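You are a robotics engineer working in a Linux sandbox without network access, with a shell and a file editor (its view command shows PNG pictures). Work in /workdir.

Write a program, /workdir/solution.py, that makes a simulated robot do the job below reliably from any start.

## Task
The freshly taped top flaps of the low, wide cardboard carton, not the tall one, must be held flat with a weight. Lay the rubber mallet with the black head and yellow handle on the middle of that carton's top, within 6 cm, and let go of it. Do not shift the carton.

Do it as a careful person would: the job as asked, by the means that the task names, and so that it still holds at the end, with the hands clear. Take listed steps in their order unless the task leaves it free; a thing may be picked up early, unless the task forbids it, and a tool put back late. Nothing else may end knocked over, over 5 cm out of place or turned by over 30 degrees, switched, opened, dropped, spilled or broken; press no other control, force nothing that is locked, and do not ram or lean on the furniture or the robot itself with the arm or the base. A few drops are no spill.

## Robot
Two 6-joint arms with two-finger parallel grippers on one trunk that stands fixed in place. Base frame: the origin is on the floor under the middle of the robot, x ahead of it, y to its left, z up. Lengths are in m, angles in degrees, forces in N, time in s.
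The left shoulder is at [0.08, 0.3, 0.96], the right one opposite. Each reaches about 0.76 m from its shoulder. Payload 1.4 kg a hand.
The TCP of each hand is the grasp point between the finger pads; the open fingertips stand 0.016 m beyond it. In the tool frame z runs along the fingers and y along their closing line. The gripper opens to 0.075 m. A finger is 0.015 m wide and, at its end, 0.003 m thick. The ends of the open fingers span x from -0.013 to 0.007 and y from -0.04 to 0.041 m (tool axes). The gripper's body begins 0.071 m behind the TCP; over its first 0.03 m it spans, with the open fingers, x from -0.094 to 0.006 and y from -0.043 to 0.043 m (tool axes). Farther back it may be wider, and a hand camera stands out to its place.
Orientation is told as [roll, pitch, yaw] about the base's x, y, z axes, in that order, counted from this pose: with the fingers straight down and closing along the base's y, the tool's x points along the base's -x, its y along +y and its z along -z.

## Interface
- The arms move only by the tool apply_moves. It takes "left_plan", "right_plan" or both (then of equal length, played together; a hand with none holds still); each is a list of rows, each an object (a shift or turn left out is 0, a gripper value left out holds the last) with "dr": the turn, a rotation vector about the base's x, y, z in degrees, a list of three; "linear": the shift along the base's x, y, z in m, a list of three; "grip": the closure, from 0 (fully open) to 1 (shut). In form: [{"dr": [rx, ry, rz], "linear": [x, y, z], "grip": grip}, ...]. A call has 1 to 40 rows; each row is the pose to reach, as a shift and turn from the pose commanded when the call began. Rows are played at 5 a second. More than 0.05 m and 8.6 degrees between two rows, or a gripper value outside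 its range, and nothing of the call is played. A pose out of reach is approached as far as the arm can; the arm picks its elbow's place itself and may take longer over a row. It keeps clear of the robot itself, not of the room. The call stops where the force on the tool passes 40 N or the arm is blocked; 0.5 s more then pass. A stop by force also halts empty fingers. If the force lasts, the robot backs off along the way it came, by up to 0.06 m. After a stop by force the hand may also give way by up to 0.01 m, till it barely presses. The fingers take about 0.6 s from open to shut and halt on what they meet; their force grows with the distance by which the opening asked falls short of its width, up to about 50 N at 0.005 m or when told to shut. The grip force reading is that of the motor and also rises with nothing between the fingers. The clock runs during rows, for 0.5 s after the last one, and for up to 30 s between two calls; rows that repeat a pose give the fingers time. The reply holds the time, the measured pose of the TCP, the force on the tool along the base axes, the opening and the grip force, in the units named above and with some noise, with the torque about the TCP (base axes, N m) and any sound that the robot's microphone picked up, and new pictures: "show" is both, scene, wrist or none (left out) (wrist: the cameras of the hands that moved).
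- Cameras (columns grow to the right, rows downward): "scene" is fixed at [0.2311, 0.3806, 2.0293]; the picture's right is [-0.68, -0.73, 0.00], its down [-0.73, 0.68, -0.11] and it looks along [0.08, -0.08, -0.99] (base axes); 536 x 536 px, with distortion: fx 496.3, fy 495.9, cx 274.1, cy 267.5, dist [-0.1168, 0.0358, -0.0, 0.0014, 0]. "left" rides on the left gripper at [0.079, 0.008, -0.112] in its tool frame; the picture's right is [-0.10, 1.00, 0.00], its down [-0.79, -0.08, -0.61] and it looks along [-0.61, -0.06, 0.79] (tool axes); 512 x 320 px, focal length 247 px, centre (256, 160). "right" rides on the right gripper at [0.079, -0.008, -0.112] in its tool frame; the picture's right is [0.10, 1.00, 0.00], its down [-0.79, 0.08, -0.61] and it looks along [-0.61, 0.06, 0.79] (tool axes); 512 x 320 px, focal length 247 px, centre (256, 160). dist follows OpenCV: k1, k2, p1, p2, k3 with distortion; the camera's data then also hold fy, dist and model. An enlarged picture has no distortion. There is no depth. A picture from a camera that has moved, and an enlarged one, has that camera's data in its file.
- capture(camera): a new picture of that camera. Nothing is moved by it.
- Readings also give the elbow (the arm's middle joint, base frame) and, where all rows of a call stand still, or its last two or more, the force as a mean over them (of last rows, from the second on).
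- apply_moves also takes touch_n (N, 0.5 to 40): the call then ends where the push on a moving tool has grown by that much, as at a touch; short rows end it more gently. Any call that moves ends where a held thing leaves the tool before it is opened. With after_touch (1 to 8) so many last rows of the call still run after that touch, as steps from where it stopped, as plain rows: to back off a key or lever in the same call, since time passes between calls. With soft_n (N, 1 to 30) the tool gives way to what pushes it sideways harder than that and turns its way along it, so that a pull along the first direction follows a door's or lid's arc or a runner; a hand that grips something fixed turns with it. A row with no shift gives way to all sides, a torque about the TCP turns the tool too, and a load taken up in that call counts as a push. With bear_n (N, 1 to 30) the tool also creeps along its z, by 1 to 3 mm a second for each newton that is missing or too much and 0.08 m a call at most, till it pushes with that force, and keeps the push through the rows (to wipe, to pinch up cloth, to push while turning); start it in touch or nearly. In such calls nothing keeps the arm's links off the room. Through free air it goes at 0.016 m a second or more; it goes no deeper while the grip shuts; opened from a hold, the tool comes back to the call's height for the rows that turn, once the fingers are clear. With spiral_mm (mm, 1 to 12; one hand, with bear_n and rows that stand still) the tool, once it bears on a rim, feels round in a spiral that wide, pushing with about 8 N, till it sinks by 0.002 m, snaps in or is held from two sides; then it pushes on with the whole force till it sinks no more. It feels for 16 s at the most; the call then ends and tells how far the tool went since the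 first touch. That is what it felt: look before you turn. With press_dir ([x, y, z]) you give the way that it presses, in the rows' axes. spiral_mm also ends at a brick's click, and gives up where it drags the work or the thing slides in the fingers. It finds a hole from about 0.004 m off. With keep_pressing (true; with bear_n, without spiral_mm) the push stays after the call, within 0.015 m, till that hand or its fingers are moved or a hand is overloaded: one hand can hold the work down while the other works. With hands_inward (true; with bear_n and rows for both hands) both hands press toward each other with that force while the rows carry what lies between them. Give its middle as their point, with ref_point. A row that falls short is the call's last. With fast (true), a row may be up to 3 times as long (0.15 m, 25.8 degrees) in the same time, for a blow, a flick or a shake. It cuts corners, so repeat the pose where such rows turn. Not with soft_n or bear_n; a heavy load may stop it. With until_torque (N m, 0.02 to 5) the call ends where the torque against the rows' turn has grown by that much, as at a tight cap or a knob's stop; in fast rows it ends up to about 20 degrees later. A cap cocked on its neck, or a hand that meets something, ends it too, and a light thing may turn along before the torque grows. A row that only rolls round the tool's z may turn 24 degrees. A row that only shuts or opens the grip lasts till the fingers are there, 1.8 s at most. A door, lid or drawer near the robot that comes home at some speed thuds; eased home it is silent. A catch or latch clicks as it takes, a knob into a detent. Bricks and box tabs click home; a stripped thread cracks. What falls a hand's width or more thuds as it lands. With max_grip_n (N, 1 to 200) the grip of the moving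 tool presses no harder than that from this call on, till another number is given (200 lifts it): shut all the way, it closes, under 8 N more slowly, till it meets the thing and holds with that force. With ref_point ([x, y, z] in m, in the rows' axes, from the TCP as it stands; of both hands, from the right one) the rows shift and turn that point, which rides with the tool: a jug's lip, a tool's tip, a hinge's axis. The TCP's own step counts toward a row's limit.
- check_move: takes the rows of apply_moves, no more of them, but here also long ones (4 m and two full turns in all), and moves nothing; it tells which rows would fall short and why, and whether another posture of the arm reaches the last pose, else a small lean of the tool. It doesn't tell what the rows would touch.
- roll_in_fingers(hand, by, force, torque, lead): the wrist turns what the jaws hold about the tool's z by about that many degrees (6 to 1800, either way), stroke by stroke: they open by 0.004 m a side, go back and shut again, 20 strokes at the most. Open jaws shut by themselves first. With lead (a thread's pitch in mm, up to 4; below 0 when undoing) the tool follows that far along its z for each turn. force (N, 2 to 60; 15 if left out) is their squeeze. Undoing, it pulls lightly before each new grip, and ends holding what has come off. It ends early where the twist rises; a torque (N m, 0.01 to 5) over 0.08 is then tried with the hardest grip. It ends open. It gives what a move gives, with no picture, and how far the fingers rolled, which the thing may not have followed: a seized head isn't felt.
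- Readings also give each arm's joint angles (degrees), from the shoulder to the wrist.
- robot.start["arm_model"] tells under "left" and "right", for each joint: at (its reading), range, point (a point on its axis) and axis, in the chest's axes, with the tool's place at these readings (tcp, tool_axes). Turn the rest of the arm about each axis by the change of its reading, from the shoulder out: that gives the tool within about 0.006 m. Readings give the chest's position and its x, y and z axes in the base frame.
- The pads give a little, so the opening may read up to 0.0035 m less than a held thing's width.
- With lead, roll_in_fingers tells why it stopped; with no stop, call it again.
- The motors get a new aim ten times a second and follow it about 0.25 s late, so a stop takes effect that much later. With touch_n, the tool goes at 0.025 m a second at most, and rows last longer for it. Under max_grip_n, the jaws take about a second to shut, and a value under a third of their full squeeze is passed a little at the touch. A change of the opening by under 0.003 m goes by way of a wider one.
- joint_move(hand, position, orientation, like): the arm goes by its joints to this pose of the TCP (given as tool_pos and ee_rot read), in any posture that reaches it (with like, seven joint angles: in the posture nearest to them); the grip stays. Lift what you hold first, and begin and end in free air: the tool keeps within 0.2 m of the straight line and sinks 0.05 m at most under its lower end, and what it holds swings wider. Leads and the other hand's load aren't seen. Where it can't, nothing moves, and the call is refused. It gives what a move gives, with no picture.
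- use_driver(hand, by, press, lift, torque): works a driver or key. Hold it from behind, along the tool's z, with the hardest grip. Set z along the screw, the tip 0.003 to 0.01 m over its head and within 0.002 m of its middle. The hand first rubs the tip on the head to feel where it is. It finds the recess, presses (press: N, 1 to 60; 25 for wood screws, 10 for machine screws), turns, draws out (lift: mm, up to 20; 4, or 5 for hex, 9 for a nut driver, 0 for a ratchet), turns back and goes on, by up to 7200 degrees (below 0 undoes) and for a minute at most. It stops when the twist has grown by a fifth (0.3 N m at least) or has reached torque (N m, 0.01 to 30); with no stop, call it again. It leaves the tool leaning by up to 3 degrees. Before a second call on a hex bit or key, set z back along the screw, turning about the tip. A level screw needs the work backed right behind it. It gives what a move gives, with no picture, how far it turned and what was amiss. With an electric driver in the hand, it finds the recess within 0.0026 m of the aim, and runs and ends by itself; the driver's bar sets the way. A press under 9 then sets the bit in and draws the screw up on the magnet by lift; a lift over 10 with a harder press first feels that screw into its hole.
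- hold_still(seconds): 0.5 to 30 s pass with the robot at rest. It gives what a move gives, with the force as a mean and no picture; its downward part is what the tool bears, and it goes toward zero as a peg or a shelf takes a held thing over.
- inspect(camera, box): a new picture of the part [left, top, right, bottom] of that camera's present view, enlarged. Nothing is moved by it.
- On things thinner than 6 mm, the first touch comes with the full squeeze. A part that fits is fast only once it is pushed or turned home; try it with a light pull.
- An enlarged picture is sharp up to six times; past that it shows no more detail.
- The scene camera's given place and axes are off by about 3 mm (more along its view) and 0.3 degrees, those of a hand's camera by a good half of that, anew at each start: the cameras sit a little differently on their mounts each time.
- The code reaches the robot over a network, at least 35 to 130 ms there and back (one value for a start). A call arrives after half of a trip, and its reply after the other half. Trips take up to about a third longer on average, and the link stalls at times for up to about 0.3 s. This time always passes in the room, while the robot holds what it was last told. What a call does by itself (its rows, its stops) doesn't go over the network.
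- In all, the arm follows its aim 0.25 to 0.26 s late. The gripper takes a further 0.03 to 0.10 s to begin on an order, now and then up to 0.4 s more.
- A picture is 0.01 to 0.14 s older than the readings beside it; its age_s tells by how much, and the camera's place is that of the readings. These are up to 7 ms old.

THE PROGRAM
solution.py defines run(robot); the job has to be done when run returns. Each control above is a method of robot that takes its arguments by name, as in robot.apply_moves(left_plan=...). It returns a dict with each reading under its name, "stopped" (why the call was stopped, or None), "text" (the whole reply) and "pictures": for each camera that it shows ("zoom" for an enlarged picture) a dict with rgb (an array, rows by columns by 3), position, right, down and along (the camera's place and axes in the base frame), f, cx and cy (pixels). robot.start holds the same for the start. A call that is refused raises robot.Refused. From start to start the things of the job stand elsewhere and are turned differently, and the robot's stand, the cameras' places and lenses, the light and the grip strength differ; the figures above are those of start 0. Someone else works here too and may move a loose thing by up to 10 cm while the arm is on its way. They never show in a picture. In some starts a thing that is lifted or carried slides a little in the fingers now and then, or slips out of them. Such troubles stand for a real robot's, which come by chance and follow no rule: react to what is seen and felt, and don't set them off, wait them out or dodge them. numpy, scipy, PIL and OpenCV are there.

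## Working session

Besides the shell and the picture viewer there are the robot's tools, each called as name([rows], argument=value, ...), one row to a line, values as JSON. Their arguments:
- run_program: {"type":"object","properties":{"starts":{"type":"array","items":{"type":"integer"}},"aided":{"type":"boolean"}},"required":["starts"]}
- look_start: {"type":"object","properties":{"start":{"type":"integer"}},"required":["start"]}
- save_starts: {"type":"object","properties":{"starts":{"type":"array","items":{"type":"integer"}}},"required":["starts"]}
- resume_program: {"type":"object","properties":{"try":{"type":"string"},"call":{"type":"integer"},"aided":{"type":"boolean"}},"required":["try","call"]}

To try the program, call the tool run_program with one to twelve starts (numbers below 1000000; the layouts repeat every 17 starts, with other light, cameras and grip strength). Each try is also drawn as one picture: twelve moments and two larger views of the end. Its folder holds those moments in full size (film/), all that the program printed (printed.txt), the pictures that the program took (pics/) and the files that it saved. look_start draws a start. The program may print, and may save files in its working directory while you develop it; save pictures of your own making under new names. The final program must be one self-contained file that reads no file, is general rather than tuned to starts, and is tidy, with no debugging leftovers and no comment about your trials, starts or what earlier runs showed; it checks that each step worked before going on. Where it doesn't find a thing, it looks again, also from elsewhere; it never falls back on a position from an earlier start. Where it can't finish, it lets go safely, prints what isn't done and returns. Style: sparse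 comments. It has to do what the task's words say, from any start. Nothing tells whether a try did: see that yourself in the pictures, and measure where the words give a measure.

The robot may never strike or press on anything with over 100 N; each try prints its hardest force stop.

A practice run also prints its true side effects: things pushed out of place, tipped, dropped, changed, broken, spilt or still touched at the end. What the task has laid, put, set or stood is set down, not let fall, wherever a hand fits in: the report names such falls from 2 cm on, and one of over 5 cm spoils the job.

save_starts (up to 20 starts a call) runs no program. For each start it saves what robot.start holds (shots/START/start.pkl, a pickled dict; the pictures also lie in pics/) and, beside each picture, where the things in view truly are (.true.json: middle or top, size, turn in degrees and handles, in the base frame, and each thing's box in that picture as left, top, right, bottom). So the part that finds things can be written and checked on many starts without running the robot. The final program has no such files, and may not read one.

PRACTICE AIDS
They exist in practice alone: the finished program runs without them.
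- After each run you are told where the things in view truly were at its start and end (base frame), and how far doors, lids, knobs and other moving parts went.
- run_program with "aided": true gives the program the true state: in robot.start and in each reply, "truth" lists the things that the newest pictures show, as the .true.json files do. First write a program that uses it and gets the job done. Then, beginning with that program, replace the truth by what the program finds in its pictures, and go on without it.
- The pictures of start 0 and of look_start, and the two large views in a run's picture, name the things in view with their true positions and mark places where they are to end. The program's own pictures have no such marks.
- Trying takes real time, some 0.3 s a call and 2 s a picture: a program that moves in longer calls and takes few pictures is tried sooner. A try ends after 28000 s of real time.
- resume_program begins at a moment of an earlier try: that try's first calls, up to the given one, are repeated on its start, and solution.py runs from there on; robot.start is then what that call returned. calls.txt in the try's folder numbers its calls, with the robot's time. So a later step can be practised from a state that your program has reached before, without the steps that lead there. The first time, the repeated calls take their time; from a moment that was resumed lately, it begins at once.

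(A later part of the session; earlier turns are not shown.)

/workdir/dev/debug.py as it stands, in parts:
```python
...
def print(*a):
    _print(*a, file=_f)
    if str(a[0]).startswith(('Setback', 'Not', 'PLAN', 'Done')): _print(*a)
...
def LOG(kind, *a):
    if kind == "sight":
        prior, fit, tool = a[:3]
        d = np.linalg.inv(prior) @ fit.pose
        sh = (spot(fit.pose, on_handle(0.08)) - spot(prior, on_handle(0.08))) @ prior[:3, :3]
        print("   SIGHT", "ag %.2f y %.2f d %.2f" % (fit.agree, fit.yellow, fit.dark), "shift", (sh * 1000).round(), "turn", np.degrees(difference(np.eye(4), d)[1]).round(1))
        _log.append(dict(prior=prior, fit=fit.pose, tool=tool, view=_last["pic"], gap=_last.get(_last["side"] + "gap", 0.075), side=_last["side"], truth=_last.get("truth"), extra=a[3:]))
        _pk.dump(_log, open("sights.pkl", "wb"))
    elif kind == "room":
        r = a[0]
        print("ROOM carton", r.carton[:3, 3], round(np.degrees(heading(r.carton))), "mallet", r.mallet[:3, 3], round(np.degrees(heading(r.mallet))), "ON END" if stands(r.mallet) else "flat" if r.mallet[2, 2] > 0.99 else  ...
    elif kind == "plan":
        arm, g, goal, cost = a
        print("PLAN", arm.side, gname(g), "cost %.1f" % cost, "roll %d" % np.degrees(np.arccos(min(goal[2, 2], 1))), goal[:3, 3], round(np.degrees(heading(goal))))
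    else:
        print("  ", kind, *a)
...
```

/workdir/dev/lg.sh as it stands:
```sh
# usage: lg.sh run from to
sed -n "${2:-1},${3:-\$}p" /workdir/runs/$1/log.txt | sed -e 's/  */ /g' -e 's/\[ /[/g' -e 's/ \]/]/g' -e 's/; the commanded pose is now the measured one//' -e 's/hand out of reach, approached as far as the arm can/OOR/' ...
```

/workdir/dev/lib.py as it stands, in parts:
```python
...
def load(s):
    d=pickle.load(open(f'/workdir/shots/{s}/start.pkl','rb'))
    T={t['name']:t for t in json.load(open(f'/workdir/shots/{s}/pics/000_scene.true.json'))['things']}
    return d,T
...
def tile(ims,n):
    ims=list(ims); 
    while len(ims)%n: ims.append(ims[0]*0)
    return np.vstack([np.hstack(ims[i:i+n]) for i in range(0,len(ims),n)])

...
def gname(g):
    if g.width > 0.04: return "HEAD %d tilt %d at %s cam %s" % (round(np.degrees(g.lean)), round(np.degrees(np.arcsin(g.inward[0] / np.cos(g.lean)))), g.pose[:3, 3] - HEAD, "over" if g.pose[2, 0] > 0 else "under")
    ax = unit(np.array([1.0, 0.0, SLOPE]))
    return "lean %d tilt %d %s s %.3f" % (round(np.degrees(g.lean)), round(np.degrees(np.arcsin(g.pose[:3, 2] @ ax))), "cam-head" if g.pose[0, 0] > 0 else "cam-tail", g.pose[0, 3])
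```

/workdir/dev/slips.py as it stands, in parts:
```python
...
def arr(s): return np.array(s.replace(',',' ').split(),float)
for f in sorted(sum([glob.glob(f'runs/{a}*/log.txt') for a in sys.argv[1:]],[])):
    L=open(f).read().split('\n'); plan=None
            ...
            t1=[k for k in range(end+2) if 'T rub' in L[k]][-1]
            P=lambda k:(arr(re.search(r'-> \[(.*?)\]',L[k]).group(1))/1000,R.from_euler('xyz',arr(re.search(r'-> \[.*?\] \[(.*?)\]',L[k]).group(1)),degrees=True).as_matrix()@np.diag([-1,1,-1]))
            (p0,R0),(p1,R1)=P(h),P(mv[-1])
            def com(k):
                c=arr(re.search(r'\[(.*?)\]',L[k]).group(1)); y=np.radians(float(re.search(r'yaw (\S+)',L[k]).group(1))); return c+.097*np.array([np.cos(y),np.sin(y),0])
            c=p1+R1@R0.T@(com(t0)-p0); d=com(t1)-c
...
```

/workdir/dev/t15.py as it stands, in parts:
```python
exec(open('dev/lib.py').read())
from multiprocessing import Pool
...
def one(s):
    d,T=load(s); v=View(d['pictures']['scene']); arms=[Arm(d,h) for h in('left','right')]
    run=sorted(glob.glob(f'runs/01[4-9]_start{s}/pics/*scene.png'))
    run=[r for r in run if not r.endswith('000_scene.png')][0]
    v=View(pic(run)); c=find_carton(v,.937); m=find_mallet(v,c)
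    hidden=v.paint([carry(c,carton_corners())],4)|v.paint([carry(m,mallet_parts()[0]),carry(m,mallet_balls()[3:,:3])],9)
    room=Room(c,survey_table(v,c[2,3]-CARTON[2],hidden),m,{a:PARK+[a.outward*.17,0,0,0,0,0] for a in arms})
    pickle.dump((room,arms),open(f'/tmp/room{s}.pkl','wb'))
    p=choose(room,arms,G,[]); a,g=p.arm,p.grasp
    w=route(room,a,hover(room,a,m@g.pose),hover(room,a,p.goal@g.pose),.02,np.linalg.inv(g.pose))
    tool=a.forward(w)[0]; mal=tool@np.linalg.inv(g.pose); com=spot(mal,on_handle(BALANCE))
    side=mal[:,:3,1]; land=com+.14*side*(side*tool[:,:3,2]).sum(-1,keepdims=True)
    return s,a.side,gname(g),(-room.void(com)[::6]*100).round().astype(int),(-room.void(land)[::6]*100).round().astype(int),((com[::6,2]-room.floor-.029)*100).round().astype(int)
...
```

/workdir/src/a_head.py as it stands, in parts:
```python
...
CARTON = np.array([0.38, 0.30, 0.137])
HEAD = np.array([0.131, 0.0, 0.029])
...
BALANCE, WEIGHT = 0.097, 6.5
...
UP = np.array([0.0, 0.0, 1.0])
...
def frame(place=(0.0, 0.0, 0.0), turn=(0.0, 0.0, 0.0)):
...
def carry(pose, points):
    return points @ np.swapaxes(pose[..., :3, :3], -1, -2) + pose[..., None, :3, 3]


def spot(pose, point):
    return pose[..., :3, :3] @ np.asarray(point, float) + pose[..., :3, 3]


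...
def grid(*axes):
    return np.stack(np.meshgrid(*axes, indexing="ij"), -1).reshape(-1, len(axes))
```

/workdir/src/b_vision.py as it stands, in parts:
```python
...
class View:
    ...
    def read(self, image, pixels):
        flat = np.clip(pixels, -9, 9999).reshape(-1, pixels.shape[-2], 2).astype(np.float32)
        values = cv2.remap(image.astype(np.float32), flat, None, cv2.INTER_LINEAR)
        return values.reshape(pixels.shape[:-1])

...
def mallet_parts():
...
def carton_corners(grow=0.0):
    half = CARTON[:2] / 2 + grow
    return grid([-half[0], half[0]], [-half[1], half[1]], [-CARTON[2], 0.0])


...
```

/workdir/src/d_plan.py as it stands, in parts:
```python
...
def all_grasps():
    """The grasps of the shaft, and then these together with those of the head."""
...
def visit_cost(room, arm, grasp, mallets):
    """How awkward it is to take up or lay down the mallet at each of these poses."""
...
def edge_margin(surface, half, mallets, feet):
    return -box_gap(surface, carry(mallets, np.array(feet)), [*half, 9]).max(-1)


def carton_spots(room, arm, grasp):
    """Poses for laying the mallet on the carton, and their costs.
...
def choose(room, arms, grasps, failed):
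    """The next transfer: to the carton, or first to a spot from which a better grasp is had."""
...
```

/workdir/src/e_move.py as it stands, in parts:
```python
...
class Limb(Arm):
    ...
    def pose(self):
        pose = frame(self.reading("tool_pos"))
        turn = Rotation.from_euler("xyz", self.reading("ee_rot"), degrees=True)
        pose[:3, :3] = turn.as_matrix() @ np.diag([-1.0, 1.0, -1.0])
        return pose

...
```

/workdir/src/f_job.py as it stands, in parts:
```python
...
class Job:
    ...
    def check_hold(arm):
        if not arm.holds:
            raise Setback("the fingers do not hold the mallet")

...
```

```bash
cd /workdir && python3 - <<'E'
import glob,re
for f in sorted(glob.glob('runs/029*/log.txt')):
    L=open(f).read()
    print(f[5:18], 'tilts',re.findall(r'T rub .* tilt (\S+)',L),'gaps',[g for g,G in re.findall(r'gap (\S+) G (\S+)',L) if float(G)>3])
    print('   ',re.findall(r'SIGHT (ag \S+ y \S+ d \S+)',L))
E
sh dev/lg.sh 029_start1 | cut -c1-190 | sed -n 8,60p
```

```text
029_start1/lo tilts ['0', '0', '1', '4', '2', '5', '1', '0', '0', '0', '0'] gaps ['0.057', '0.057', '0.057', '0.057', '0.057', '0.057', '0.057', '0.0578', '0.0576']
    ['ag 0.65 y 0.84 d 0.89', 'ag 0.73 y 0.93 d 0.94', 'ag 0.75 y 0.93 d 0.96', 'ag 0.79 y 0.90 d 0.96']
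029_start10/l tilts ['0', '0', '1', '10', '8', '12', '2', '4', '3', '0', '0'] gaps ['0.0551', '0.0551', '0.0551', '0.055', '0.055', '0.055', '0.055', '0.0557', '0.0557']
    ['ag 0.94 y 0.99 d 0.94', 'ag 0.88 y 0.99 d 0.94', 'ag 0.88 y 0.99 d 0.96', 'ag 1.00 y 0.99 d 0.96']
029_start108/ tilts ['0', '0', '4', '1', '7', '7', '10', '3', '2', '1', '0', '0'] gaps ['0.0571', '0.0571', '0.0571', '0.0571', '0.0571', '0.0571', '0.0571', '0.0571', '0.0575', '0.0575']
    ['ag 0.87 y 0.99 d 0.96', 'ag 0.82 y 0.98 d 0.96', 'ag 0.85 y 0.98 d 0.96', 'ag 0.83 y 0.97 d 0.96']
029_start13/l tilts ['0', '2', '8', '12', '4', '3', '3', '0', '0'] gaps ['0.0553', '0.0553', '0.0553', '0.0553', '0.0553', '0.0553', '0.0553', '0.056', '0.056', '0.056']
    ['ag 0.90 y 0.99 d 0.93', 'ag 0.88 y 0.99 d 0.94', 'ag 0.87 y 0.99 d 0.92', 'ag 0.83 y 0.99 d 0.91']
029_start4/lo tilts ['0', '0', '0', '2', '5', '9', '5', '1', '1', '0'] gaps ['0.0557', '0.0557', '0.0557', '0.0557', '0.0557', '0.0557', '0.0557', '0.0565', '0.0565']
    ['ag 0.37 y 0.77 d 0.70', 'ag 0.87 y 0.99 d 0.96', 'ag 0.84 y 0.99 d 0.96', 'ag 0.78 y 0.99 d 0.96']
029_start6/lo tilts ['0', '0', '2', '6', '5', '9', '3', '0'] gaps ['0.057', '0.057', '0.0569', '0.0569', '0.0569', '0.0569', '0.0569', '0.0569', '0.0574', '0.0574']
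    ['ag 0.82 y 0.98 d 0.96', 'ag 0.79 y 0.99 d 0.96', 'ag 0.81 y 0.98 d 0.96', 'ag 0.77 y 0.98 d 0.96']
 4 t40 l n2 [0 0 0] [0 0 0] -> [174 553 1031] [0 -40 66] F [1 1 1] gap 0.0747 lag [1 -1 0] q [-0.5 0.5 0.4 -0.4 0.4 -0.5] 
 5 t49 l n31 [176 -544 -147] [18 29 -69] -> [352 9 887] [30 -21 -21] F [0 -1 0] gap 0.0747 lag [-1 -1 -3] q [-0.3 -0.9 -0.7 0.6 0.5 -0.5] 
 T rub [0.469, 0.206, 0.819] yaw -98.0 tilt 0 z [0.79, 0.848]
 6 capture left
 SIGHT ag 0.65 y 0.84 d 0.89 shift [-30. 10. 13.] turn [-0.7 1.1 5.7]
 7 capture scene
 8 t52 l n8 [44 35 -20] [1 0 6] -> [393 43 865] [31 -20 -16] F [-7 8 1] gap 0.0747 lag [2 0 -1] q [-0. -0.8 -0.9 0.5 0.5 -0.2] 
 9 t53 l n1 [-5 2 5] [0 0 0] -> [390 46 868] [32 -20 -15] F [1 0 0] gap 0.0747 lag [0 -1 1] q [-0.2 -0.2 -0.5 0.4 0.4 -0.5] 
 10 capture left
 SIGHT ag 0.73 y 0.93 d 0.94 shift [-6. 13. -5.] turn [-1.1 -2.7 -3.9]
 11 t55 l n6 [23 19 -24] [-4 1 -4] -> [413 64 842] [28 -20 -18] F [5 -8 0] gap 0.0747 lag [0 0 3] q [0.1 0.6 0.2 -0. -0.4 0.2] 
 12 capture left
 SIGHT ag 0.75 y 0.93 d 0.96 shift [-1. 3. 1.] turn [0.6 -0.4 -0.5]
 13 t57 l n6 [7 7 -6] [0 -1 0] -> [420 70 836] [28 -20 -19] F [3 -4 -1] gap 0.0747 lag [0 0 4] q [0.1 0.7 0.1 0.1 -0.3 0.1] 
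 14 t60 l n10 [3 5 -17] [1 1 0] -> [424 73 829] [28 -20 -18] F [-3 2 1] gap 0.0747 lag [-1 2 -6] q [0.2 -0.6 0.2 -0.3 -0.4 0.3] 
 15 t61 l n3 [2 1 -3] [0 0 0] -> [426 74 827] [28 -20 -18] F [-1 1 2] gap 0.0747 lag [-1 2 -7] q [0.2 -0.8 0.4 -0.5 -0.4 0.4] 
 16 t62 l n2 [0 0 -2] [0 0 0] -> [425 75 824] [28 -20 -18] F [-4 2 2] gap 0.0747 lag [-1 2 -6] q [0.2 -0.8 0. -0.3 -0.4 0.4] 
 17 capture left
 SIGHT ag 0.79 y 0.90 d 0.96 shift [-0. -0. -0.] turn [-0.1 0. -0.1]
 18 t64 l n2 [0 0 0] [0 0 0] -> [425 75 824] [28 -20 -18] F [-1 0 3] gap 0.057 lag [-1 2 -6] q [0.2 -0.8 0.2 -0.4 -0.3 0.4] 
 19 t66 l n9 [9 -3 66] [-1 -4 0] -> [424 74 858] [26 -20 -18] F [0 -3 -8] gap 0.057 lag [10 0 25] q [0. 2.2 -1.5 0.8 2.4 0.6] 
 T rub [0.467, 0.204, 0.848] yaw -98.0 tilt 1 z [0.815, 0.881]
 20 t72 l n11 [54 49 137] [6 -4 -12] -> [481 118 990] [33 -20 -34] F [4 -4 -4] gap 0.057 lag [7 5 31] q [0. 2.3 -1.6 -0.5 3.2 0.7] 
 T rub [0.552, 0.232, 0.992] yaw -112.0 tilt 4 z [0.951, 1.032]
 21 t74 l n10 [82 -10 19] [0 1 -28] -> [554 114 1012] [30 -20 -61] F [-8 4 -9] gap 0.057 lag [16 -1 28] q [0.1 0.7 -2.4 -2.9 2. 0.9] 
 T rub [0.669, 0.181, 1.004] yaw -140.0 tilt 2 z [0.971, 1.037]
 22 t77 l n11 [78 -14 18] [2 -9 -33] -> [630 104 1017] [37 -22 -95] F [-4 1 -4] gap 0.057 lag [17 -5 41] q [0. 1.7 -1. -5.6 0.3 1.2] 
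 T rub [0.763, 0.099, 1.017] yaw -171.0 tilt 5 z [0.973, 1.061]
 23 capture scene
 24 t81 l n15 [-2 -5 -81] [2 8 -1] -> [629 102 966] [32 -21 -94] F [-13 5 -2] gap 0.057 lag [17 -7 10] q [-0.1 -0.6 -0.8 -4.3 0.2 0.9] 
 T rub [0.762, 0.096, 0.957] yaw -172.0 tilt 1 z [0.927, 0.988]
 25 t83 l n8 [-23 8 -33] [2 8 1] -> [628 102 965] [31 -21 -94] F [7 -3 7] gap 0.057 lag [-6 1 -22] q [-0.1 -1.8 0.1 1.5 -0.1 -0.2] 
 T rub [0.762, 0.096, 0.956] yaw -172.0 tilt 0 z [0.927, 0.986]
 26 t85 l n5 [0 0 0] [0 0 0] -> [628 101 965] [31 -21 -94] F [-6 2 1] gap 0.0578 lag [-6 2 -21] q [-0. -1.2 1.2 0.7 -0.1 -0.1] 
 T rub [0.762, 0.097, 0.956] yaw -172.0 tilt 0 z [0.926, 0.985]
 27 t86 l n1 [2 -1 4] [0 -1 0] -> [628 100 965] [31 -21 -94] F [10 -3 5] gap 0.0576 lag [-3 2 -18] q [0.2 -1.2 0.7 0.6 -0.2 0.] 
 T rub [0.762, 0.097, 0.956] yaw -172.0 tilt 0 z [0.927, 0.985]
 T car [0.731, 0.089, 0.858] yaw -94.0 tilt 0 z [0.79, 0.927]
 28 t88 l n2 [0 0 0] [0 0 0] -> [627 102 967] [31 -21 -94] F [-6 2 -3] gap 0.0745 lag [-2 1 -19] q [-0. -1.4 0.7 0.1 -0.1 0.2] 
 T rub [0.761, 0.098, 0.956] yaw -172.0 tilt 0 z [0.927, 0.985]
 T car [0.731, 0.089, 0.859] yaw -94.0 tilt 0 z [0.79, 0.927]
 29 t90 l n8 [-13 10 41] [-1 -2 0] -> [613 111 978] [29 -21 -93] F [-3 0 -2] gap 0.0745 lag [-1 1 11] q [0. 1.4 0.4 0. -0. 0.1] 
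 30 t92 l n5 [-11 9 30] [0 -2 1] -> [602 119 1010] [31 -21 -94] F [11 -4 4] gap 0.0745 lag [-1 3 9] q [0.2 1.1 0.2 0.1 0.1 0.1] 
 31 t93 l n4 [-2 1 25] [0 1 0] -> [600 123 1047] [32 -22 -94] F [-7 3 -4] gap 0.0745 lag [0 -1 -3] q [-0. -0.3 0. 0.1 -0.2 -0.] 
 32 t102 l n31 [-424 429 -14] [-39 -15 138] -> [178 552 1028] [0 -40 65] F [2 2 3] gap 0.0745 lag [-2 0 2] q [0.5 0.6 0. 0.1 -0.1 -0.2] 
 33 capture scene
ROOM carton [0.737 0.089 0.92] 86 mallet [0.768 0.1 0.919] -172 flat
Done: the mallet lies 3.2 cm from the middle of the low carton's top.
```

View /workdir/runs/029_start1/film.png

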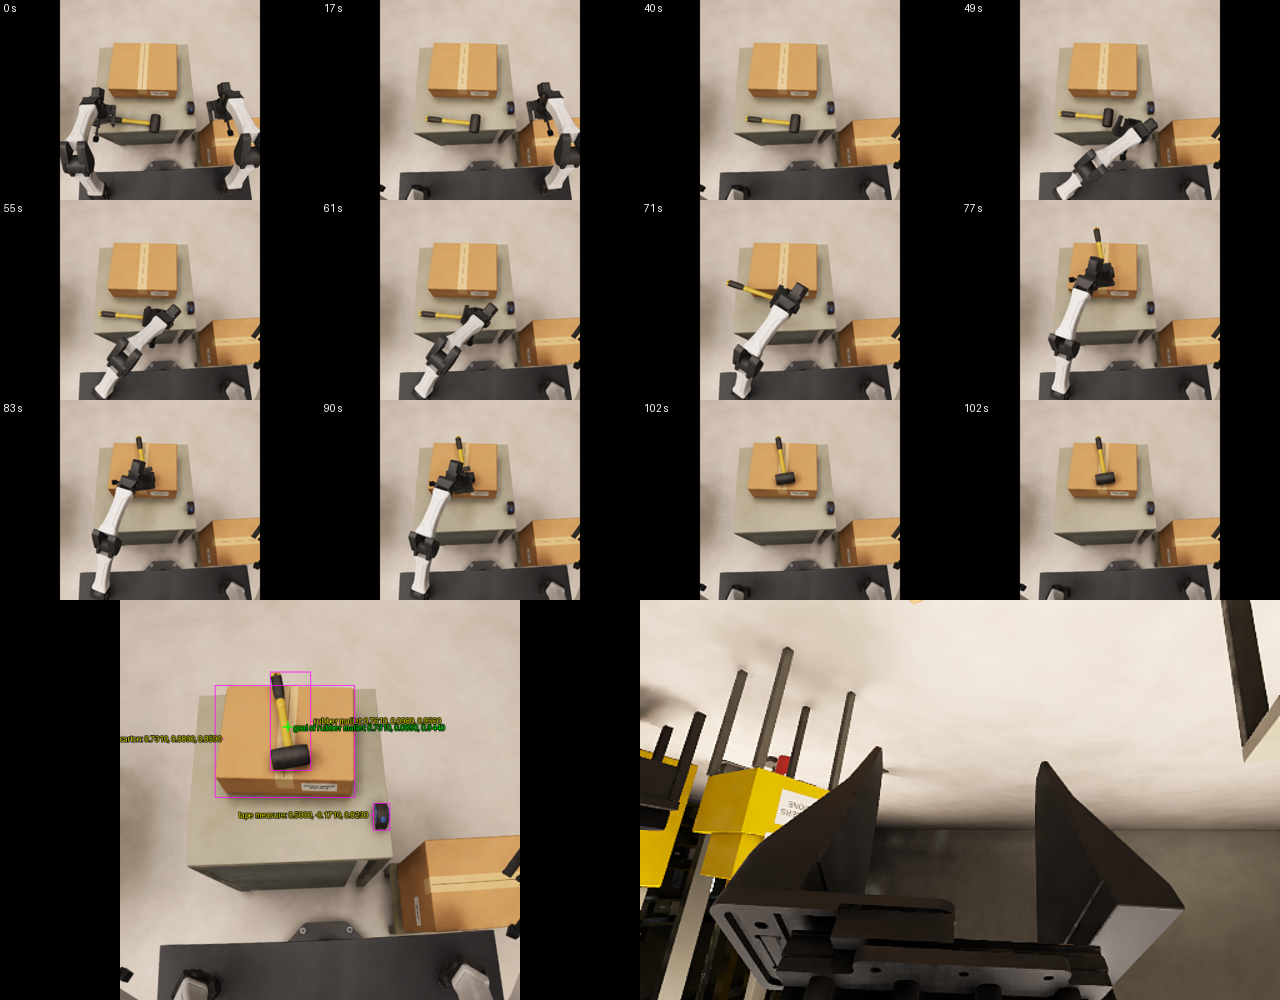

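```bash
cd /workdir && cat > dev/t21.py <<'E'
exec(open('dev/lib.py').read())
from multiprocessing import Pool
S,A=all_grasps(); H=A[len(S):]
out=[]
def LOG(kind,arm,g,goal,cost): out.append((arm.side,gname(g),'cost %.1f'%cost,'roll %d'%np.degrees(np.arccos(min(goal[2,2],1))),'table' if goal[2,3]<.87 else 'carton',goal))
def one(s):
    room,arms=pickle.load(open(f'/tmp/room{s}.pkl','rb')); r=[]
    for G in (S,H):
        out.clear(); t=time.process_time(); p=choose(room,arms,G,[])
        if not p: r.append('none'); continue
        *o,goal=out[-1]
        r.append(' '.join(o)+' mid %.3f bal %.3f edge %.3f'%(*[np.linalg.norm((spot(goal,[x,0,0])-room.carton[:3,3])[:2]) for x in (0,BALANCE)],edge_margin(room.carton,CARTON[:2]/2,goal[None],[HEAD])[0])+' %.0fs'%(time.process_time()-t))
    return s,r
with Pool(2) as p:
    for s,r in p.imap(one,range(17)): print(s,r[0]); print('    ',r[1])
E
python3 dev/t21.py
```

```text
0 left lean 0 tilt 28 cam-tail s 0.075 cost 3.4 roll 0 carton mid 0.024 bal 0.073 edge 0.049 5s
     left HEAD 6 tilt 20 at [-0.001 -0.026  0.004] cam over cost 6.0 roll 0 carton mid 0.024 bal 0.073 edge 0.044 5s
1 left lean 54 tilt 0 cam-head s 0.087 cost 4.7 roll 0 carton mid 0.020 bal 0.082 edge 0.079 3s
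     left HEAD 24 tilt -28 at [ 0.004 -0.026  0.007] cam under cost 7.6 roll 0 carton mid 0.030 bal 0.067 edge 0.051 5s
2 left lean -24 tilt 0 cam-head s 0.087 cost 2.0 roll 0 carton mid 0.030 bal 0.067 edge 0.099 5s
     left HEAD -6 tilt -10 at [0.    0.028 0.   ] cam over cost 4.9 roll 0 carton mid 0.030 bal 0.067 edge 0.092 6s
3 left lean -54 tilt -18 cam-head s 0.075 cost 10.5 roll 10 carton mid 0.027 bal 0.088 edge 0.069 2s
     left HEAD -50 tilt -28 at [0.004 0.026 0.007] cam under cost 8.0 roll 0 carton mid 0.024 bal 0.075 edge 0.052 3s
4 left lean -34 tilt -9 cam-head s 0.083 cost 2.7 roll 0 carton mid 0.030 bal 0.067 edge 0.080 4s
     left HEAD -6 tilt -20 at [0.001 0.026 0.004] cam under cost 5.9 roll 0 carton mid 0.030 bal 0.067 edge 0.054 5s
5 left lean 34 tilt 0 cam-head s 0.087 cost 2.8 roll 0 carton mid 0.020 bal 0.082 edge 0.052 5s
     left HEAD 6 tilt -20 at [ 0.001 -0.026  0.004] cam over cost 6.1 roll 0 carton mid 0.030 bal 0.067 edge 0.070 5s
6 right lean 44 tilt -9 cam-head s 0.081 cost 4.3 roll 0 carton mid 0.030 bal 0.067 edge 0.089 5s
     right HEAD 34 tilt -10 at [ 0.    -0.034  0.   ] cam under cost 6.7 roll 0 carton mid 0.030 bal 0.067 edge 0.089 6s
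7 right lean 44 tilt 18 cam-head s 0.083 cost 5.1 roll 0 carton mid 0.022 bal 0.079 edge 0.077 5s
     right HEAD 42 tilt -10 at [ 0.    -0.034  0.   ] cam under cost 6.7 roll 0 carton mid 0.030 bal 0.067 edge 0.070 7s
8 left lean 24 tilt 28 cam-tail s 0.069 cost 5.5 roll 0 carton mid 0.030 bal 0.067 edge 0.062 5s
     right HEAD 50 tilt -20 at [ 0.001 -0.03   0.004] cam under cost 7.0 roll 0 carton mid 0.030 bal 0.067 edge 0.066 5s
9 left lean 12 tilt -28 cam-head s 0.075 cost 5.1 roll 0 carton mid 0.022 bal 0.114 edge 0.052 5s
     left HEAD 6 tilt -20 at [ 0.001 -0.026  0.004] cam over cost 5.9 roll 0 carton mid 0.030 bal 0.067 edge 0.080 5s
10 left lean -12 tilt -9 cam-head s 0.085 cost 1.7 roll 0 carton mid 0.030 bal 0.067 edge 0.100 4s
     left HEAD -6 tilt -10 at [0.    0.028 0.   ] cam over cost 4.9 roll 0 carton mid 0.030 bal 0.067 edge 0.091 5s
11 left lean -54 tilt -18 cam-head s 0.075 cost 9.0 roll 9 carton mid 0.023 bal 0.094 edge 0.066 3s
     left HEAD -50 tilt -20 at [0.001 0.03  0.004] cam under cost 8.3 roll 0 carton mid 0.017 bal 0.101 edge 0.056 4s
12 right lean 44 tilt 18 cam-head s 0.083 cost 6.7 roll 9 carton mid 0.030 bal 0.067 edge 0.091 5s
     right HEAD 42 tilt -10 at [ 0.    -0.034  0.   ] cam under cost 6.8 roll 0 carton mid 0.030 bal 0.067 edge 0.065 5s
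13 left lean 0 tilt -40 cam-head s 0.069 cost 5.8 roll 0 carton mid 0.018 bal 0.079 edge 0.056 6s
     left HEAD -6 tilt -20 at [0.001 0.026 0.004] cam over cost 5.9 roll 0 carton mid 0.030 bal 0.067 edge 0.054 5s
14 left lean 12 tilt -9 cam-head s 0.085 cost 6.1 roll 0 table mid 0.269 bal 0.273 edge -0.129 5s
     left HEAD -6 tilt -20 at [0.001 0.026 0.004] cam under cost 14.3 roll 0 table mid 0.253 bal 0.289 edge -0.132 5s
15 right lean 0 tilt 28 cam-tail s 0.075 cost 13.3 roll 0 table mid 0.339 bal 0.322 edge -0.110 5s
     right HEAD 42 tilt 10 at [ 0.    -0.034  0.   ] cam under cost 19.6 roll 0 table mid 0.309 bal 0.359 edge -0.220 6s
16 right lean -54 tilt -18 cam-head s 0.075 cost 10.8 roll 9 carton mid 0.032 bal 0.100 edge 0.069 4s
     left HEAD 24 tilt -28 at [ 0.004 -0.026  0.007] cam over cost 9.0 roll 0 carton mid 0.014 bal 0.099 edge 0.048 5s
```

run_program(starts=[16,32,33,41,42,49,111,27], aided=true)

```text
start 16: the program ran to its end; ended at 89 s after 32 calls; force stops 0; side effects: none; picture: runs/030_start16/film.png
truly, at the start (base frame, m): rubber mallet middle [0.487, -0.132, 0.819], turned 140.0 degrees; carton middle [0.783, 0.019, 0.859], turned 127.0 degrees; tape measure middle [0.742, -0.317, 0.823], turned -135.0 degrees
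truly, at the end (base frame, m): rubber mallet middle [0.788, 0.049, 0.956], turned -172.0 degrees; carton middle [0.783, 0.019, 0.859], turned 127.0 degrees
PLAN left HEAD 24 tilt -28 at [ 0.004 -0.026  0.007] cam over cost 9.0 roll 0 [0.781 0.035 0.917] -176
Done: the mallet lies 3.0 cm from the middle of the low carton's top.

start 32: the program ran to its end; ended at 294 s after 121 calls; force stops 0; side effects: none; picture: runs/030_start32/film.png
truly, at the start (base frame, m): rubber mallet middle [0.489, -0.066, 0.819], turned -7.0 degrees; carton middle [0.804, 0.081, 0.859], turned -40.0 degrees; tape measure middle [0.79, -0.27, 0.823], turned -135.0 degrees
truly, at the end (base frame, m): rubber mallet middle [0.773, 0.081, 0.94], turned 89.0 degrees; carton middle [0.804, 0.081, 0.859], turned -40.0 degrees
PLAN right HEAD 42 tilt 10 at [ 0.    -0.034  0.   ] cam under cost 19.4 roll 0 [ 0.508 -0.008  0.788] -96
PLAN right lean 0 tilt -9 cam-head s 0.085 cost 12.0 roll 0 [ 0.508 -0.135  0.788] 120
Setback: stopped in row 12 (right hand): the held thing left the tool; the commanded pose is now the measured one
PLAN right lean -24 tilt 0 cam-head s 0.087 cost 11.3 roll 0 [ 0.55  -0.135  0.788] 108
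PLAN left lean -54 tilt -9 cam-head s 0.081 cost 7.9 roll 9 [0.781 0.089 0.929] 88
Done: the mallet lies 3.0 cm from the middle of the low carton's top.

start 33: the program ran to its end; ended at 88 s after 32 calls; force stops 0; side effects: none; picture: runs/030_start33/film.png
truly, at the start (base frame, m): rubber mallet middle [0.487, -0.132, 0.819], turned 140.0 degrees; carton middle [0.783, 0.019, 0.859], turned 127.0 degrees; tape measure middle [0.742, -0.317, 0.823], turned -135.0 degrees
truly, at the end (base frame, m): rubber mallet middle [0.767, 0.036, 0.956], turned 178.0 degrees; carton middle [0.783, 0.019, 0.859], turned 127.0 degrees
PLAN left HEAD 24 tilt -28 at [ 0.004 -0.026  0.007] cam over cost 9.0 roll 0 [0.762 0.029 0.923] 176
Done: the mallet lies 2.3 cm from the middle of the low carton's top.

start 41: the program ran to its end; ended at 116 s after 39 calls; force stops 0; side effects: none; picture: runs/030_start41/film.png
truly, at the start (base frame, m): rubber mallet middle [0.523, -0.141, 0.819], turned -45.0 degrees; carton middle [0.631, 0.062, 0.859], turned -43.0 degrees; tape measure middle [0.742, -0.318, 0.823], turned -135.0 degrees
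truly, at the end (base frame, m): rubber mallet middle [0.601, 0.052, 0.956], turned -30.0 degrees; carton middle [0.631, 0.062, 0.859], turned -43.0 degrees; tape measure middle [0.742, -0.318, 0.823], turned -135.0 degrees
PLAN right HEAD 42 tilt -10 at [ 0.    -0.034  0.   ] cam under cost 6.7 roll 0 [0.635 0.096 0.921] -96
Setback: something has been moved
PLAN right lean 24 tilt 28 cam-tail s 0.069 cost 8.3 roll 20 [0.608 0.067 0.929] -33
Done: the mallet lies 3.2 cm from the middle of the low carton's top.

start 42: the program ran to its end; ended at 131 s after 41 calls; force stops 0; side effects: mallet on the floor; mallet was dropped, not set down; picture: runs/030_start42/film.png
truly, at the start (base frame, m): rubber mallet middle [0.389, 0.016, 0.818], turned -42.0 degrees; carton middle [0.62, 0.176, 0.859], turned 149.0 degrees; tape measure middle [0.652, -0.158, 0.823], turned -135.0 degrees
truly, at the end (base frame, m): rubber mallet middle [0.183, -0.227, 0.029], turned 23.0 degrees; carton middle [0.62, 0.176, 0.859], turned 149.0 degrees
PLAN right HEAD 50 tilt -20 at [ 0.001 -0.03   0.004] cam under cost 7.0 roll 0 [0.608 0.199 0.923] -88
Setback: stopped in row 11 (right hand): the held thing left the tool; the commanded pose is now the measured one
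Not done: the mallet is not known to lie on the middle of the low carton, since the mallet and the low carton were not both found.

start 49: the program ran to its end; ended at 237 s after 99 calls; force stops 0; side effects: none; picture: runs/030_start49/film.png
truly, at the start (base frame, m): rubber mallet middle [0.489, -0.066, 0.819], turned -7.0 degrees; carton middle [0.804, 0.081, 0.859], turned -40.0 degrees; tape measure middle [0.79, -0.27, 0.823], turned -135.0 degrees
truly, at the end (base frame, m): rubber mallet middle [0.778, 0.085, 0.956], turned 91.0 degrees; carton middle [0.804, 0.081, 0.859], turned -40.0 degrees
PLAN right HEAD 42 tilt 10 at [ 0.    -0.034  0.   ] cam under cost 19.0 roll 0 [0.497 0.004 0.787] -108
PLAN right lean 0 tilt -9 cam-head s 0.085 cost 12.7 roll 0 [ 0.518 -0.145  0.787] 120
PLAN left lean -54 tilt -18 cam-head s 0.075 cost 9.2 roll 10 [0.787 0.086 0.928] 92
Done: the mallet lies 2.7 cm from the middle of the low carton's top.

start 111: the program ran to its end; ended at 130 s after 42 calls; force stops 0; side effects: none; picture: runs/030_start111/film.png
truly, at the start (base frame, m): rubber mallet middle [0.457, -0.202, 0.819], turned 140.0 degrees; carton middle [0.665, 0.105, 0.859], turned 44.0 degrees; tape measure middle [0.65, -0.297, 0.823], turned -135.0 degrees
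truly, at the end (base frame, m): rubber mallet middle [0.681, 0.074, 0.956], turned 136.0 degrees; carton middle [0.665, 0.105, 0.859], turned 44.0 degrees
PLAN left HEAD 6 tilt -20 at [ 0.001 -0.026  0.004] cam over cost 5.9 roll 0 [0.701 0.106 0.922] 180
Setback: the hand's camera does not show the mallet
PLAN right lean -54 tilt 0 cam-head s 0.087 cost 5.6 roll 10 [0.691 0.083 0.926] 132
Done: the mallet lies 3.5 cm from the middle of the low carton's top.

start 27: the program ran to its end; ended at 99 s after 32 calls; force stops 0; side effects: none; picture: runs/030_start27/film.png
truly, at the start (base frame, m): rubber mallet middle [0.534, 0.245, 0.819], turned -174.0 degrees; carton middle [0.452, 0.508, 0.859], turned 176.0 degrees
truly, at the end (base frame, m): rubber mallet middle [0.481, 0.487, 0.956], turned -176.0 degrees; carton middle [0.452, 0.508, 0.859], turned 176.0 degrees
PLAN left HEAD -6 tilt -10 at [0.    0.028 0.   ] cam over cost 4.9 roll 0 [0.474 0.509 0.93 ] -172
Done: the mallet lies 3.7 cm from the middle of the low carton's top.
```

```bash
cd /workdir && python3 -c "import mujoco" ; sh dev/lg.sh 030_start42 | cut -c1-200 | sed -n 20,40p; cat > dev/slips2.py <<'E'
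exec(open('dev/lib.py').read())
import re
def arr(s): return np.array(s.replace(',',' ').split(),float)
ims=[]
for f in sorted(sum([glob.glob(f'runs/{a}*/log.txt') for a in sys.argv[1:]],[])):
    L=open(f).read().split('\n'); plan=None; s=int(re.search(r'start(\d+)',f).group(1))%17
    room,arms=pickle.load(open(f'/tmp/room{s}.pkl','rb'))
    for i,l in enumerate(L):
        if l.startswith('PLAN'): plan=' '.join(l.split()[1:6]); i0=i
        if l.startswith('Setback') and ('left the tool' in l or 'do not hold' in l):
            mv=[k for k in range(i0,i) if ' gap ' in L[k]]
            T=[k for k in range(i) if 'T rub' in L[k]]
            held=[k for k in mv if .012<float(re.search(r'gap (\S+)',L[k]).group(1))<.062 and float(re.search(r' G (\S+)',L[k]).group(1))>30]
            if not held or not T: continue
            h=held[-1]; t0=[k for k in T if k<=h+1][-1]
            end=next((k for k in range(i,len(L)) if 'capture scene' in L[k]),len(L)-2)
            t1=[k for k in range(end+2) if 'T rub' in L[k]][-1]
            P=lambda k:(arr(re.search(r'-> \[(.*?)\]',L[k]).group(1))/1000,Rotation.from_euler('xyz',arr(re.search(r'-> \[.*?\] \[(.*?)\]',L[k]).group(1)),degrees=True).as_matrix()@np.diag([-1,1,-1]))
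            def TT(k):
                p,R=P(k); t=frame(p); t[:3,:3]=R; return t
            def M(k):
                c=arr(re.search(r'\[(.*?)\]',L[k]).group(1)); y=np.radians(float(re.search(r'yaw (\S+)',L[k]).group(1))); return frame(c-UP*.029,UP*y)
            m=TT(mv[-1])@np.linalg.inv(TT(h))@M(t0); e=M(t1); fall=spot(m,HEAD)[2]-spot(e,HEAD)[2]
            if spot(m,HEAD)[2]<.93: continue
            im=np.full((330,330,3),255,np.uint8); c0=room.table.pose[:3,3]
            px=lambda p:((np.stack([-(p[:,1]-c0[1]),-(p[:,0]-c0[0])],1)*380)+165).astype(np.int32)
            cv2.polylines(im,[cv2.convexHull(px(carry(room.table.pose,grid([-.295,.295],[-.295,.295],[0]))))],True,(0,0,0))
            cv2.polylines(im,[cv2.convexHull(px(carry(room.carton,carton_corners())))],True,(0,120,220))
            for q,col in ((m,(0,0,255)),(e,(0,160,0))):
                for part in mallet_parts(): cv2.polylines(im,[cv2.convexHull(px(carry(q,part)))],True,col)
            t=TT(mv[-1]); cv2.line(im,*map(tuple,px(carry(t,np.array([[0,0,0],[0,0,-.15]]))).tolist()),(255,0,0),2)
            cv2.putText(im,f[5:17]+' h %.2f fall %.2f'%(spot(m,HEAD)[2]-.819,fall),(2,12),0,.42,(0,0,0)); cv2.putText(im,plan,(2,324),0,.42,(0,0,0))
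            ims.append(im)
cv2.imwrite('v.png',tile(ims,4))
E
python3 dev/slips2.py 01[0-9] 02[1-5] 029 030
```

```text
 13 t51 r n6 [4 7 -6] [0 0 0] -> [469 -93 821] [32 -44 25] F [-4 -2 1] gap 0.0749 lag [3 1 -1] q [0.2 -0.6 -0.7 -0.1 -0.4 -0.] 
 14 t52 r n2 [0 1 -1] [0 0 1] -> [469 -92 820] [32 -44 26] F [-3 0 2] gap 0.0749 lag [2 2 -2] q [0.1 -0.7 -0.7 -0. 0.2 -0.1] 
 15 capture right
 SIGHT ag 0.88 y 0.83 d 0.96 shift [2. -0. 1.] turn [1.2 -0.6 -0.6]
 16 t54 r n2 [0 0 0] [0 0 0] -> [470 -92 820] [32 -44 26] F [-2 -2 2] gap 0.0572 lag [1 2 -2] q [0.1 -0.6 -0.3 -0.4 0.2 -0.] 
 17 t56 r n10 [12 7 69] [2 -4 1] -> [470 -94 855] [31 -44 26] F [4 0 -7] gap 0.0572 lag [14 11 33] q [0.2 2.3 -1.4 -2.2 2.1 0.9] 
 T rub [0.387, 0.013, 0.85] yaw -42.0 tilt 1 z [0.818, 0.882]
 18 t62 r n11 [34 25 144] [5 -1 -8] -> [509 -64 1025] [40 -51 15] F [1 1 -1] gap 0.0 lag [8 5 6] q [0.9 -0.7 -2.1 -0. -2.6 1.7] stopped in row 11 (right hand): the held thing left the tool
 T rub [0.218, -0.212, 0.092] yaw 23.0 tilt 29 z [-0.011, 0.195]
Setback: stopped in row 11 (right hand): the held thing left the tool
 19 t64 r n2 [0 0 0] [0 0 0] -> [508 -63 1023] [40 -51 14] F [0 0 0] gap 0.0748 lag [1 0 2] q [-0.1 -0.1 -0.5 0.3 0.1 -0.2] 
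 T rub [0.183, -0.227, 0.029] yaw 23.0 tilt 0 z [0.0, 0.058]
 20 t66 r n7 [-16 -21 7] [0 1 0] -> [496 -83 1027] [41 -50 14] F [4 1 2] gap 0.0748 lag [-2 -2 5] q [-0.2 0.9 0.1 0.7 0.3 -0.7] 
 21 t67 r n4 [-9 -19 20] [0 -1 0] -> [487 -103 1045] [40 -51 15] F [2 1 0] gap 0.0748 lag [-2 -2 6] q [-0.3 0.8 -0.1 0.4 0.5 -0.5] 
 22 t69 r n5 [-2 -7 38] [0 -1 0] -> [482 -111 1080] [40 -51 15] F [-4 1 -4] gap 0.0748 lag [1 -1 9] q [-0.2 0.7 -0.6 -0.3 0.2 -0.1] 
 23 t74 r n13 [-150 -240 -59] [-29 11 -55] -> [335 -350 1032] [1 -41 -11] F [2 1 3] gap 0.0748 lag [-2 -1 -1] q [0.2 0.1 0.2 0.2 -0.6 0.2] 
 24 capture scene
 25 t81 l n6 [37 -111 -16] [-1 4 -26] -> [332 349 1025] [0 -38 9] F [1 2 2] gap 0.0749 lag [-6 0 -3] q [0.3 0.9 1. 0.4 -0.3 0.5] 
 26 t84 r n6 [-44 -111 1] [0 1 -23] -> [288 -460 1026] [-1 -39 -35] F [0 2 -2] gap 0.0748 lag [2 -1 5] q [-0.1 -0.5 -1.4 0.6 0.1 -0.3] 
 27 capture scene
 28 t91 l n8 [-11 -153 87] [1 8 -31] -> [320 194 1107] [0 -30 -22] F [-2 1 -4] gap 0.0749 lag [-3 2 2] q [0.1 0.7 0.2 0.4 -0. 0.1] 
```

View /workdir/v.png

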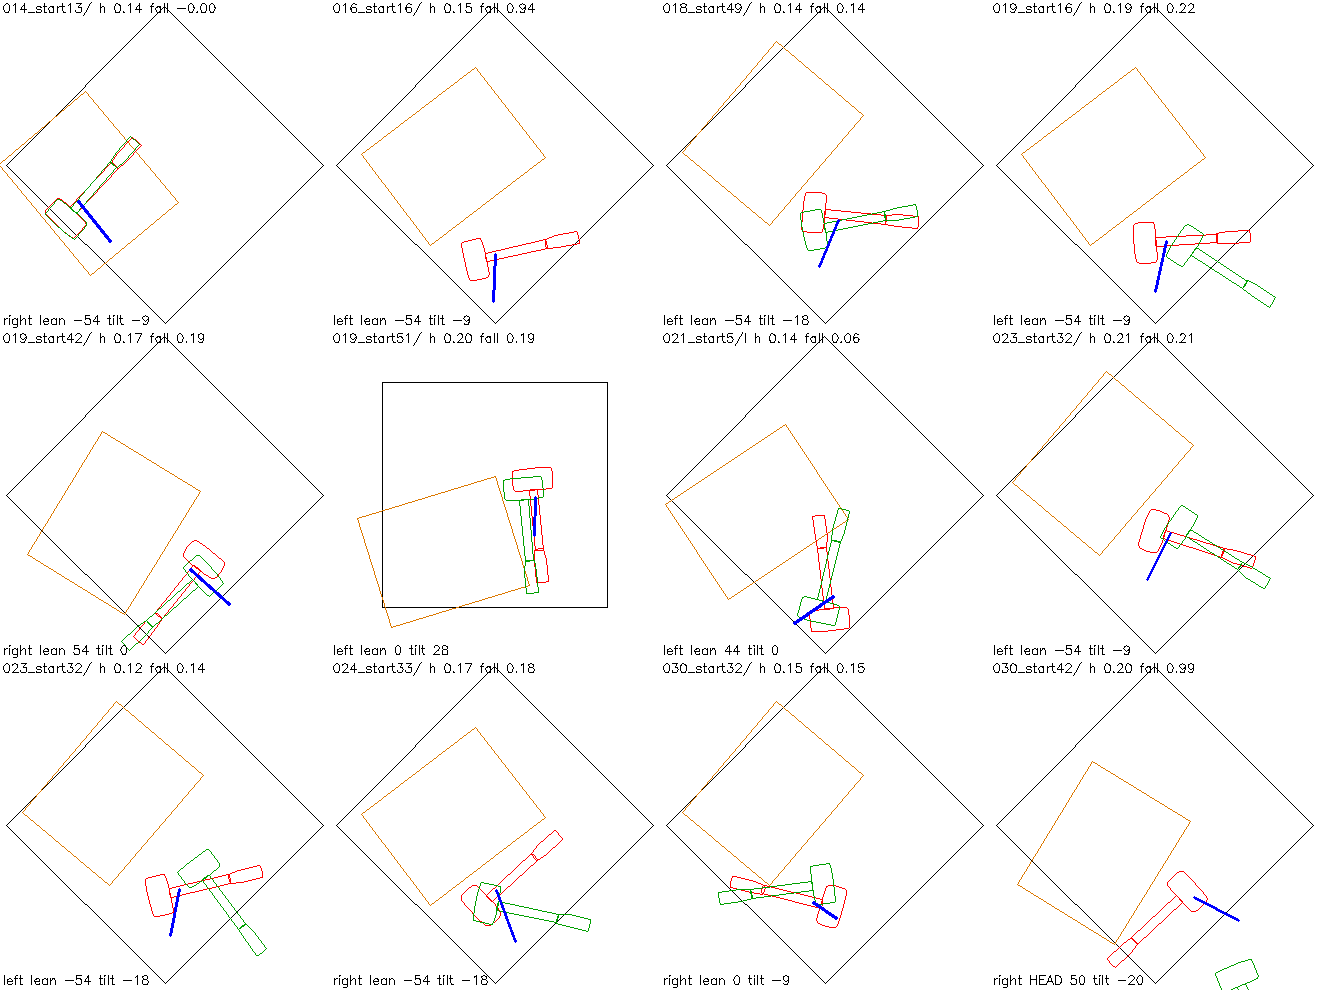

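```bash
cd /workdir && cat > dev/t22.py <<'E'
exec(open('dev/lib.py').read())
from multiprocessing import Pool
S,A=all_grasps()
def one(s):
    room,arms=pickle.load(open(f'/tmp/room{s}.pkl','rb'))
    P=[(a,g) for a in arms for g in A]
    own=np.array([g.cost for a,g in P]); lean=np.array([abs(np.degrees(g.lean)) for a,g in P]).round(); head=np.array([g.width>.04 for a,g in P])
    take=np.array([visit_cost(room,a,g,room.mallet[None])[0] for a,g in P]); lay=np.array([carton_spots(room,*p)[1].min() for p in P])
    f=lambda c:' '.join('%4.1f%s'%(c[m].min(),'h' if head[m][c[m].argmin()] else 's') for m in [(lean>a)&(lean<=b) for a,b in((-1,12),(12,24),(24,34),(34,44),(44,60))])
    return '%2d direct %s | lay %s | take %s'%(s,f(own+take+lay),f(own+lay),f(own+take))
with Pool(2) as p:
    for r in p.imap(one,range(17)): print(r)
E
python3 dev/t22.py
```

```text
 0 direct  3.4s  5.3s  6.8s  8.0s  9.5s | lay  1.5s  1.7s  2.0s  2.5s  3.2s | take  2.5s  4.4s  5.9s  7.1s  6.4h
 1 direct  infs  7.6h  5.6s  4.9s  4.7s | lay  7.6h  7.0s  5.2s  4.4s  3.8s | take  0.4s  1.1s  1.3s  1.7s  2.3s
 2 direct  2.3s  2.0s  2.6s  4.7s  8.2s | lay  2.0s  1.7s  2.0s  2.5s  3.2s | take  0.3s  1.2s  1.8s  3.8s  7.3s
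 3 direct  infs 13.7h 11.2h 10.0h  8.0h | lay 11.5h  9.2h  8.9h  7.8s  7.4s | take  0.6s  0.9s  1.2s  1.7s  2.3s
 4 direct  4.7s  5.1s  2.7s  3.4s  4.0s | lay  4.7s  4.1s  2.4s  2.5s  3.2s | take  0.3s  0.9s  1.2s  1.7s  2.4s
 5 direct  5.1s  4.9s  2.8s  3.1s  5.1s | lay  4.7s  4.5s  2.8s  2.5s  3.2s | take  0.3s  0.9s  1.2s  1.9s  3.2s
 6 direct  infs  6.9h  6.4s  4.3s  5.4s | lay  4.1s  3.7s  2.1s  2.5s  3.2s | take  infs  6.1h  5.6s  3.5s  4.6s
 7 direct  infs  8.3s  7.1s  5.1s  6.7h | lay  4.2s  4.0s  2.2s  2.5s  3.2s | take  3.8s  4.4s  3.2s  3.3s  5.9h
 8 direct  infs  5.5s  6.9s  6.0s  5.7s | lay  3.2s  2.2s  2.0s  2.5s  3.2s | take  0.3s  0.9s  1.2s  1.7s  2.3s
 9 direct  5.1s  5.7s  6.4s  5.8s  5.4s | lay  5.1s  4.5s  2.9s  2.5s  3.2s | take  0.3s  0.9s  1.2s  1.7s  2.3s
10 direct  1.7s  2.2s  3.7s  5.4s  8.2s | lay  1.6s  1.7s  2.0s  2.5s  3.2s | take  0.3s  1.4s  2.9s  4.5s  4.4s
11 direct 12.0h  8.8h  9.0h  8.7h  8.3h | lay 12.0h  8.8h  9.0h  8.7h  8.2h | take  0.6s  0.9s  1.2s  1.7s  2.3s
12 direct  infs  9.0s  7.3s  6.7s  6.8h | lay  4.0s  2.6s  2.1s  2.5s  3.2s | take  1.5s  2.7s  2.7s  3.1s  5.9h
13 direct  5.8s  6.3h  6.7h  6.7h  6.9s | lay  5.1s  4.5s  3.1s  2.5s  3.2s | take  0.6s  0.9s  1.2s  1.7s  2.3s
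14 direct  infs  8.1s  7.6s  8.0s 10.0s | lay  5.9h  4.5s  3.4s  2.5s  3.2s | take  0.3s  0.9s  1.2s  1.7s  2.8s
15 direct  infs  infs  infs  infs  infs | lay 11.6h  8.7h  8.8h  8.0s  7.8s | take  2.5s  3.6h  4.1h  5.9h  5.9h
16 direct 10.5h  9.0h  9.2h  9.3h 10.8s | lay 10.4h  8.8h  9.0h  8.2s  8.0h | take  0.3s  0.9s  1.2s  1.7s  2.3s
```

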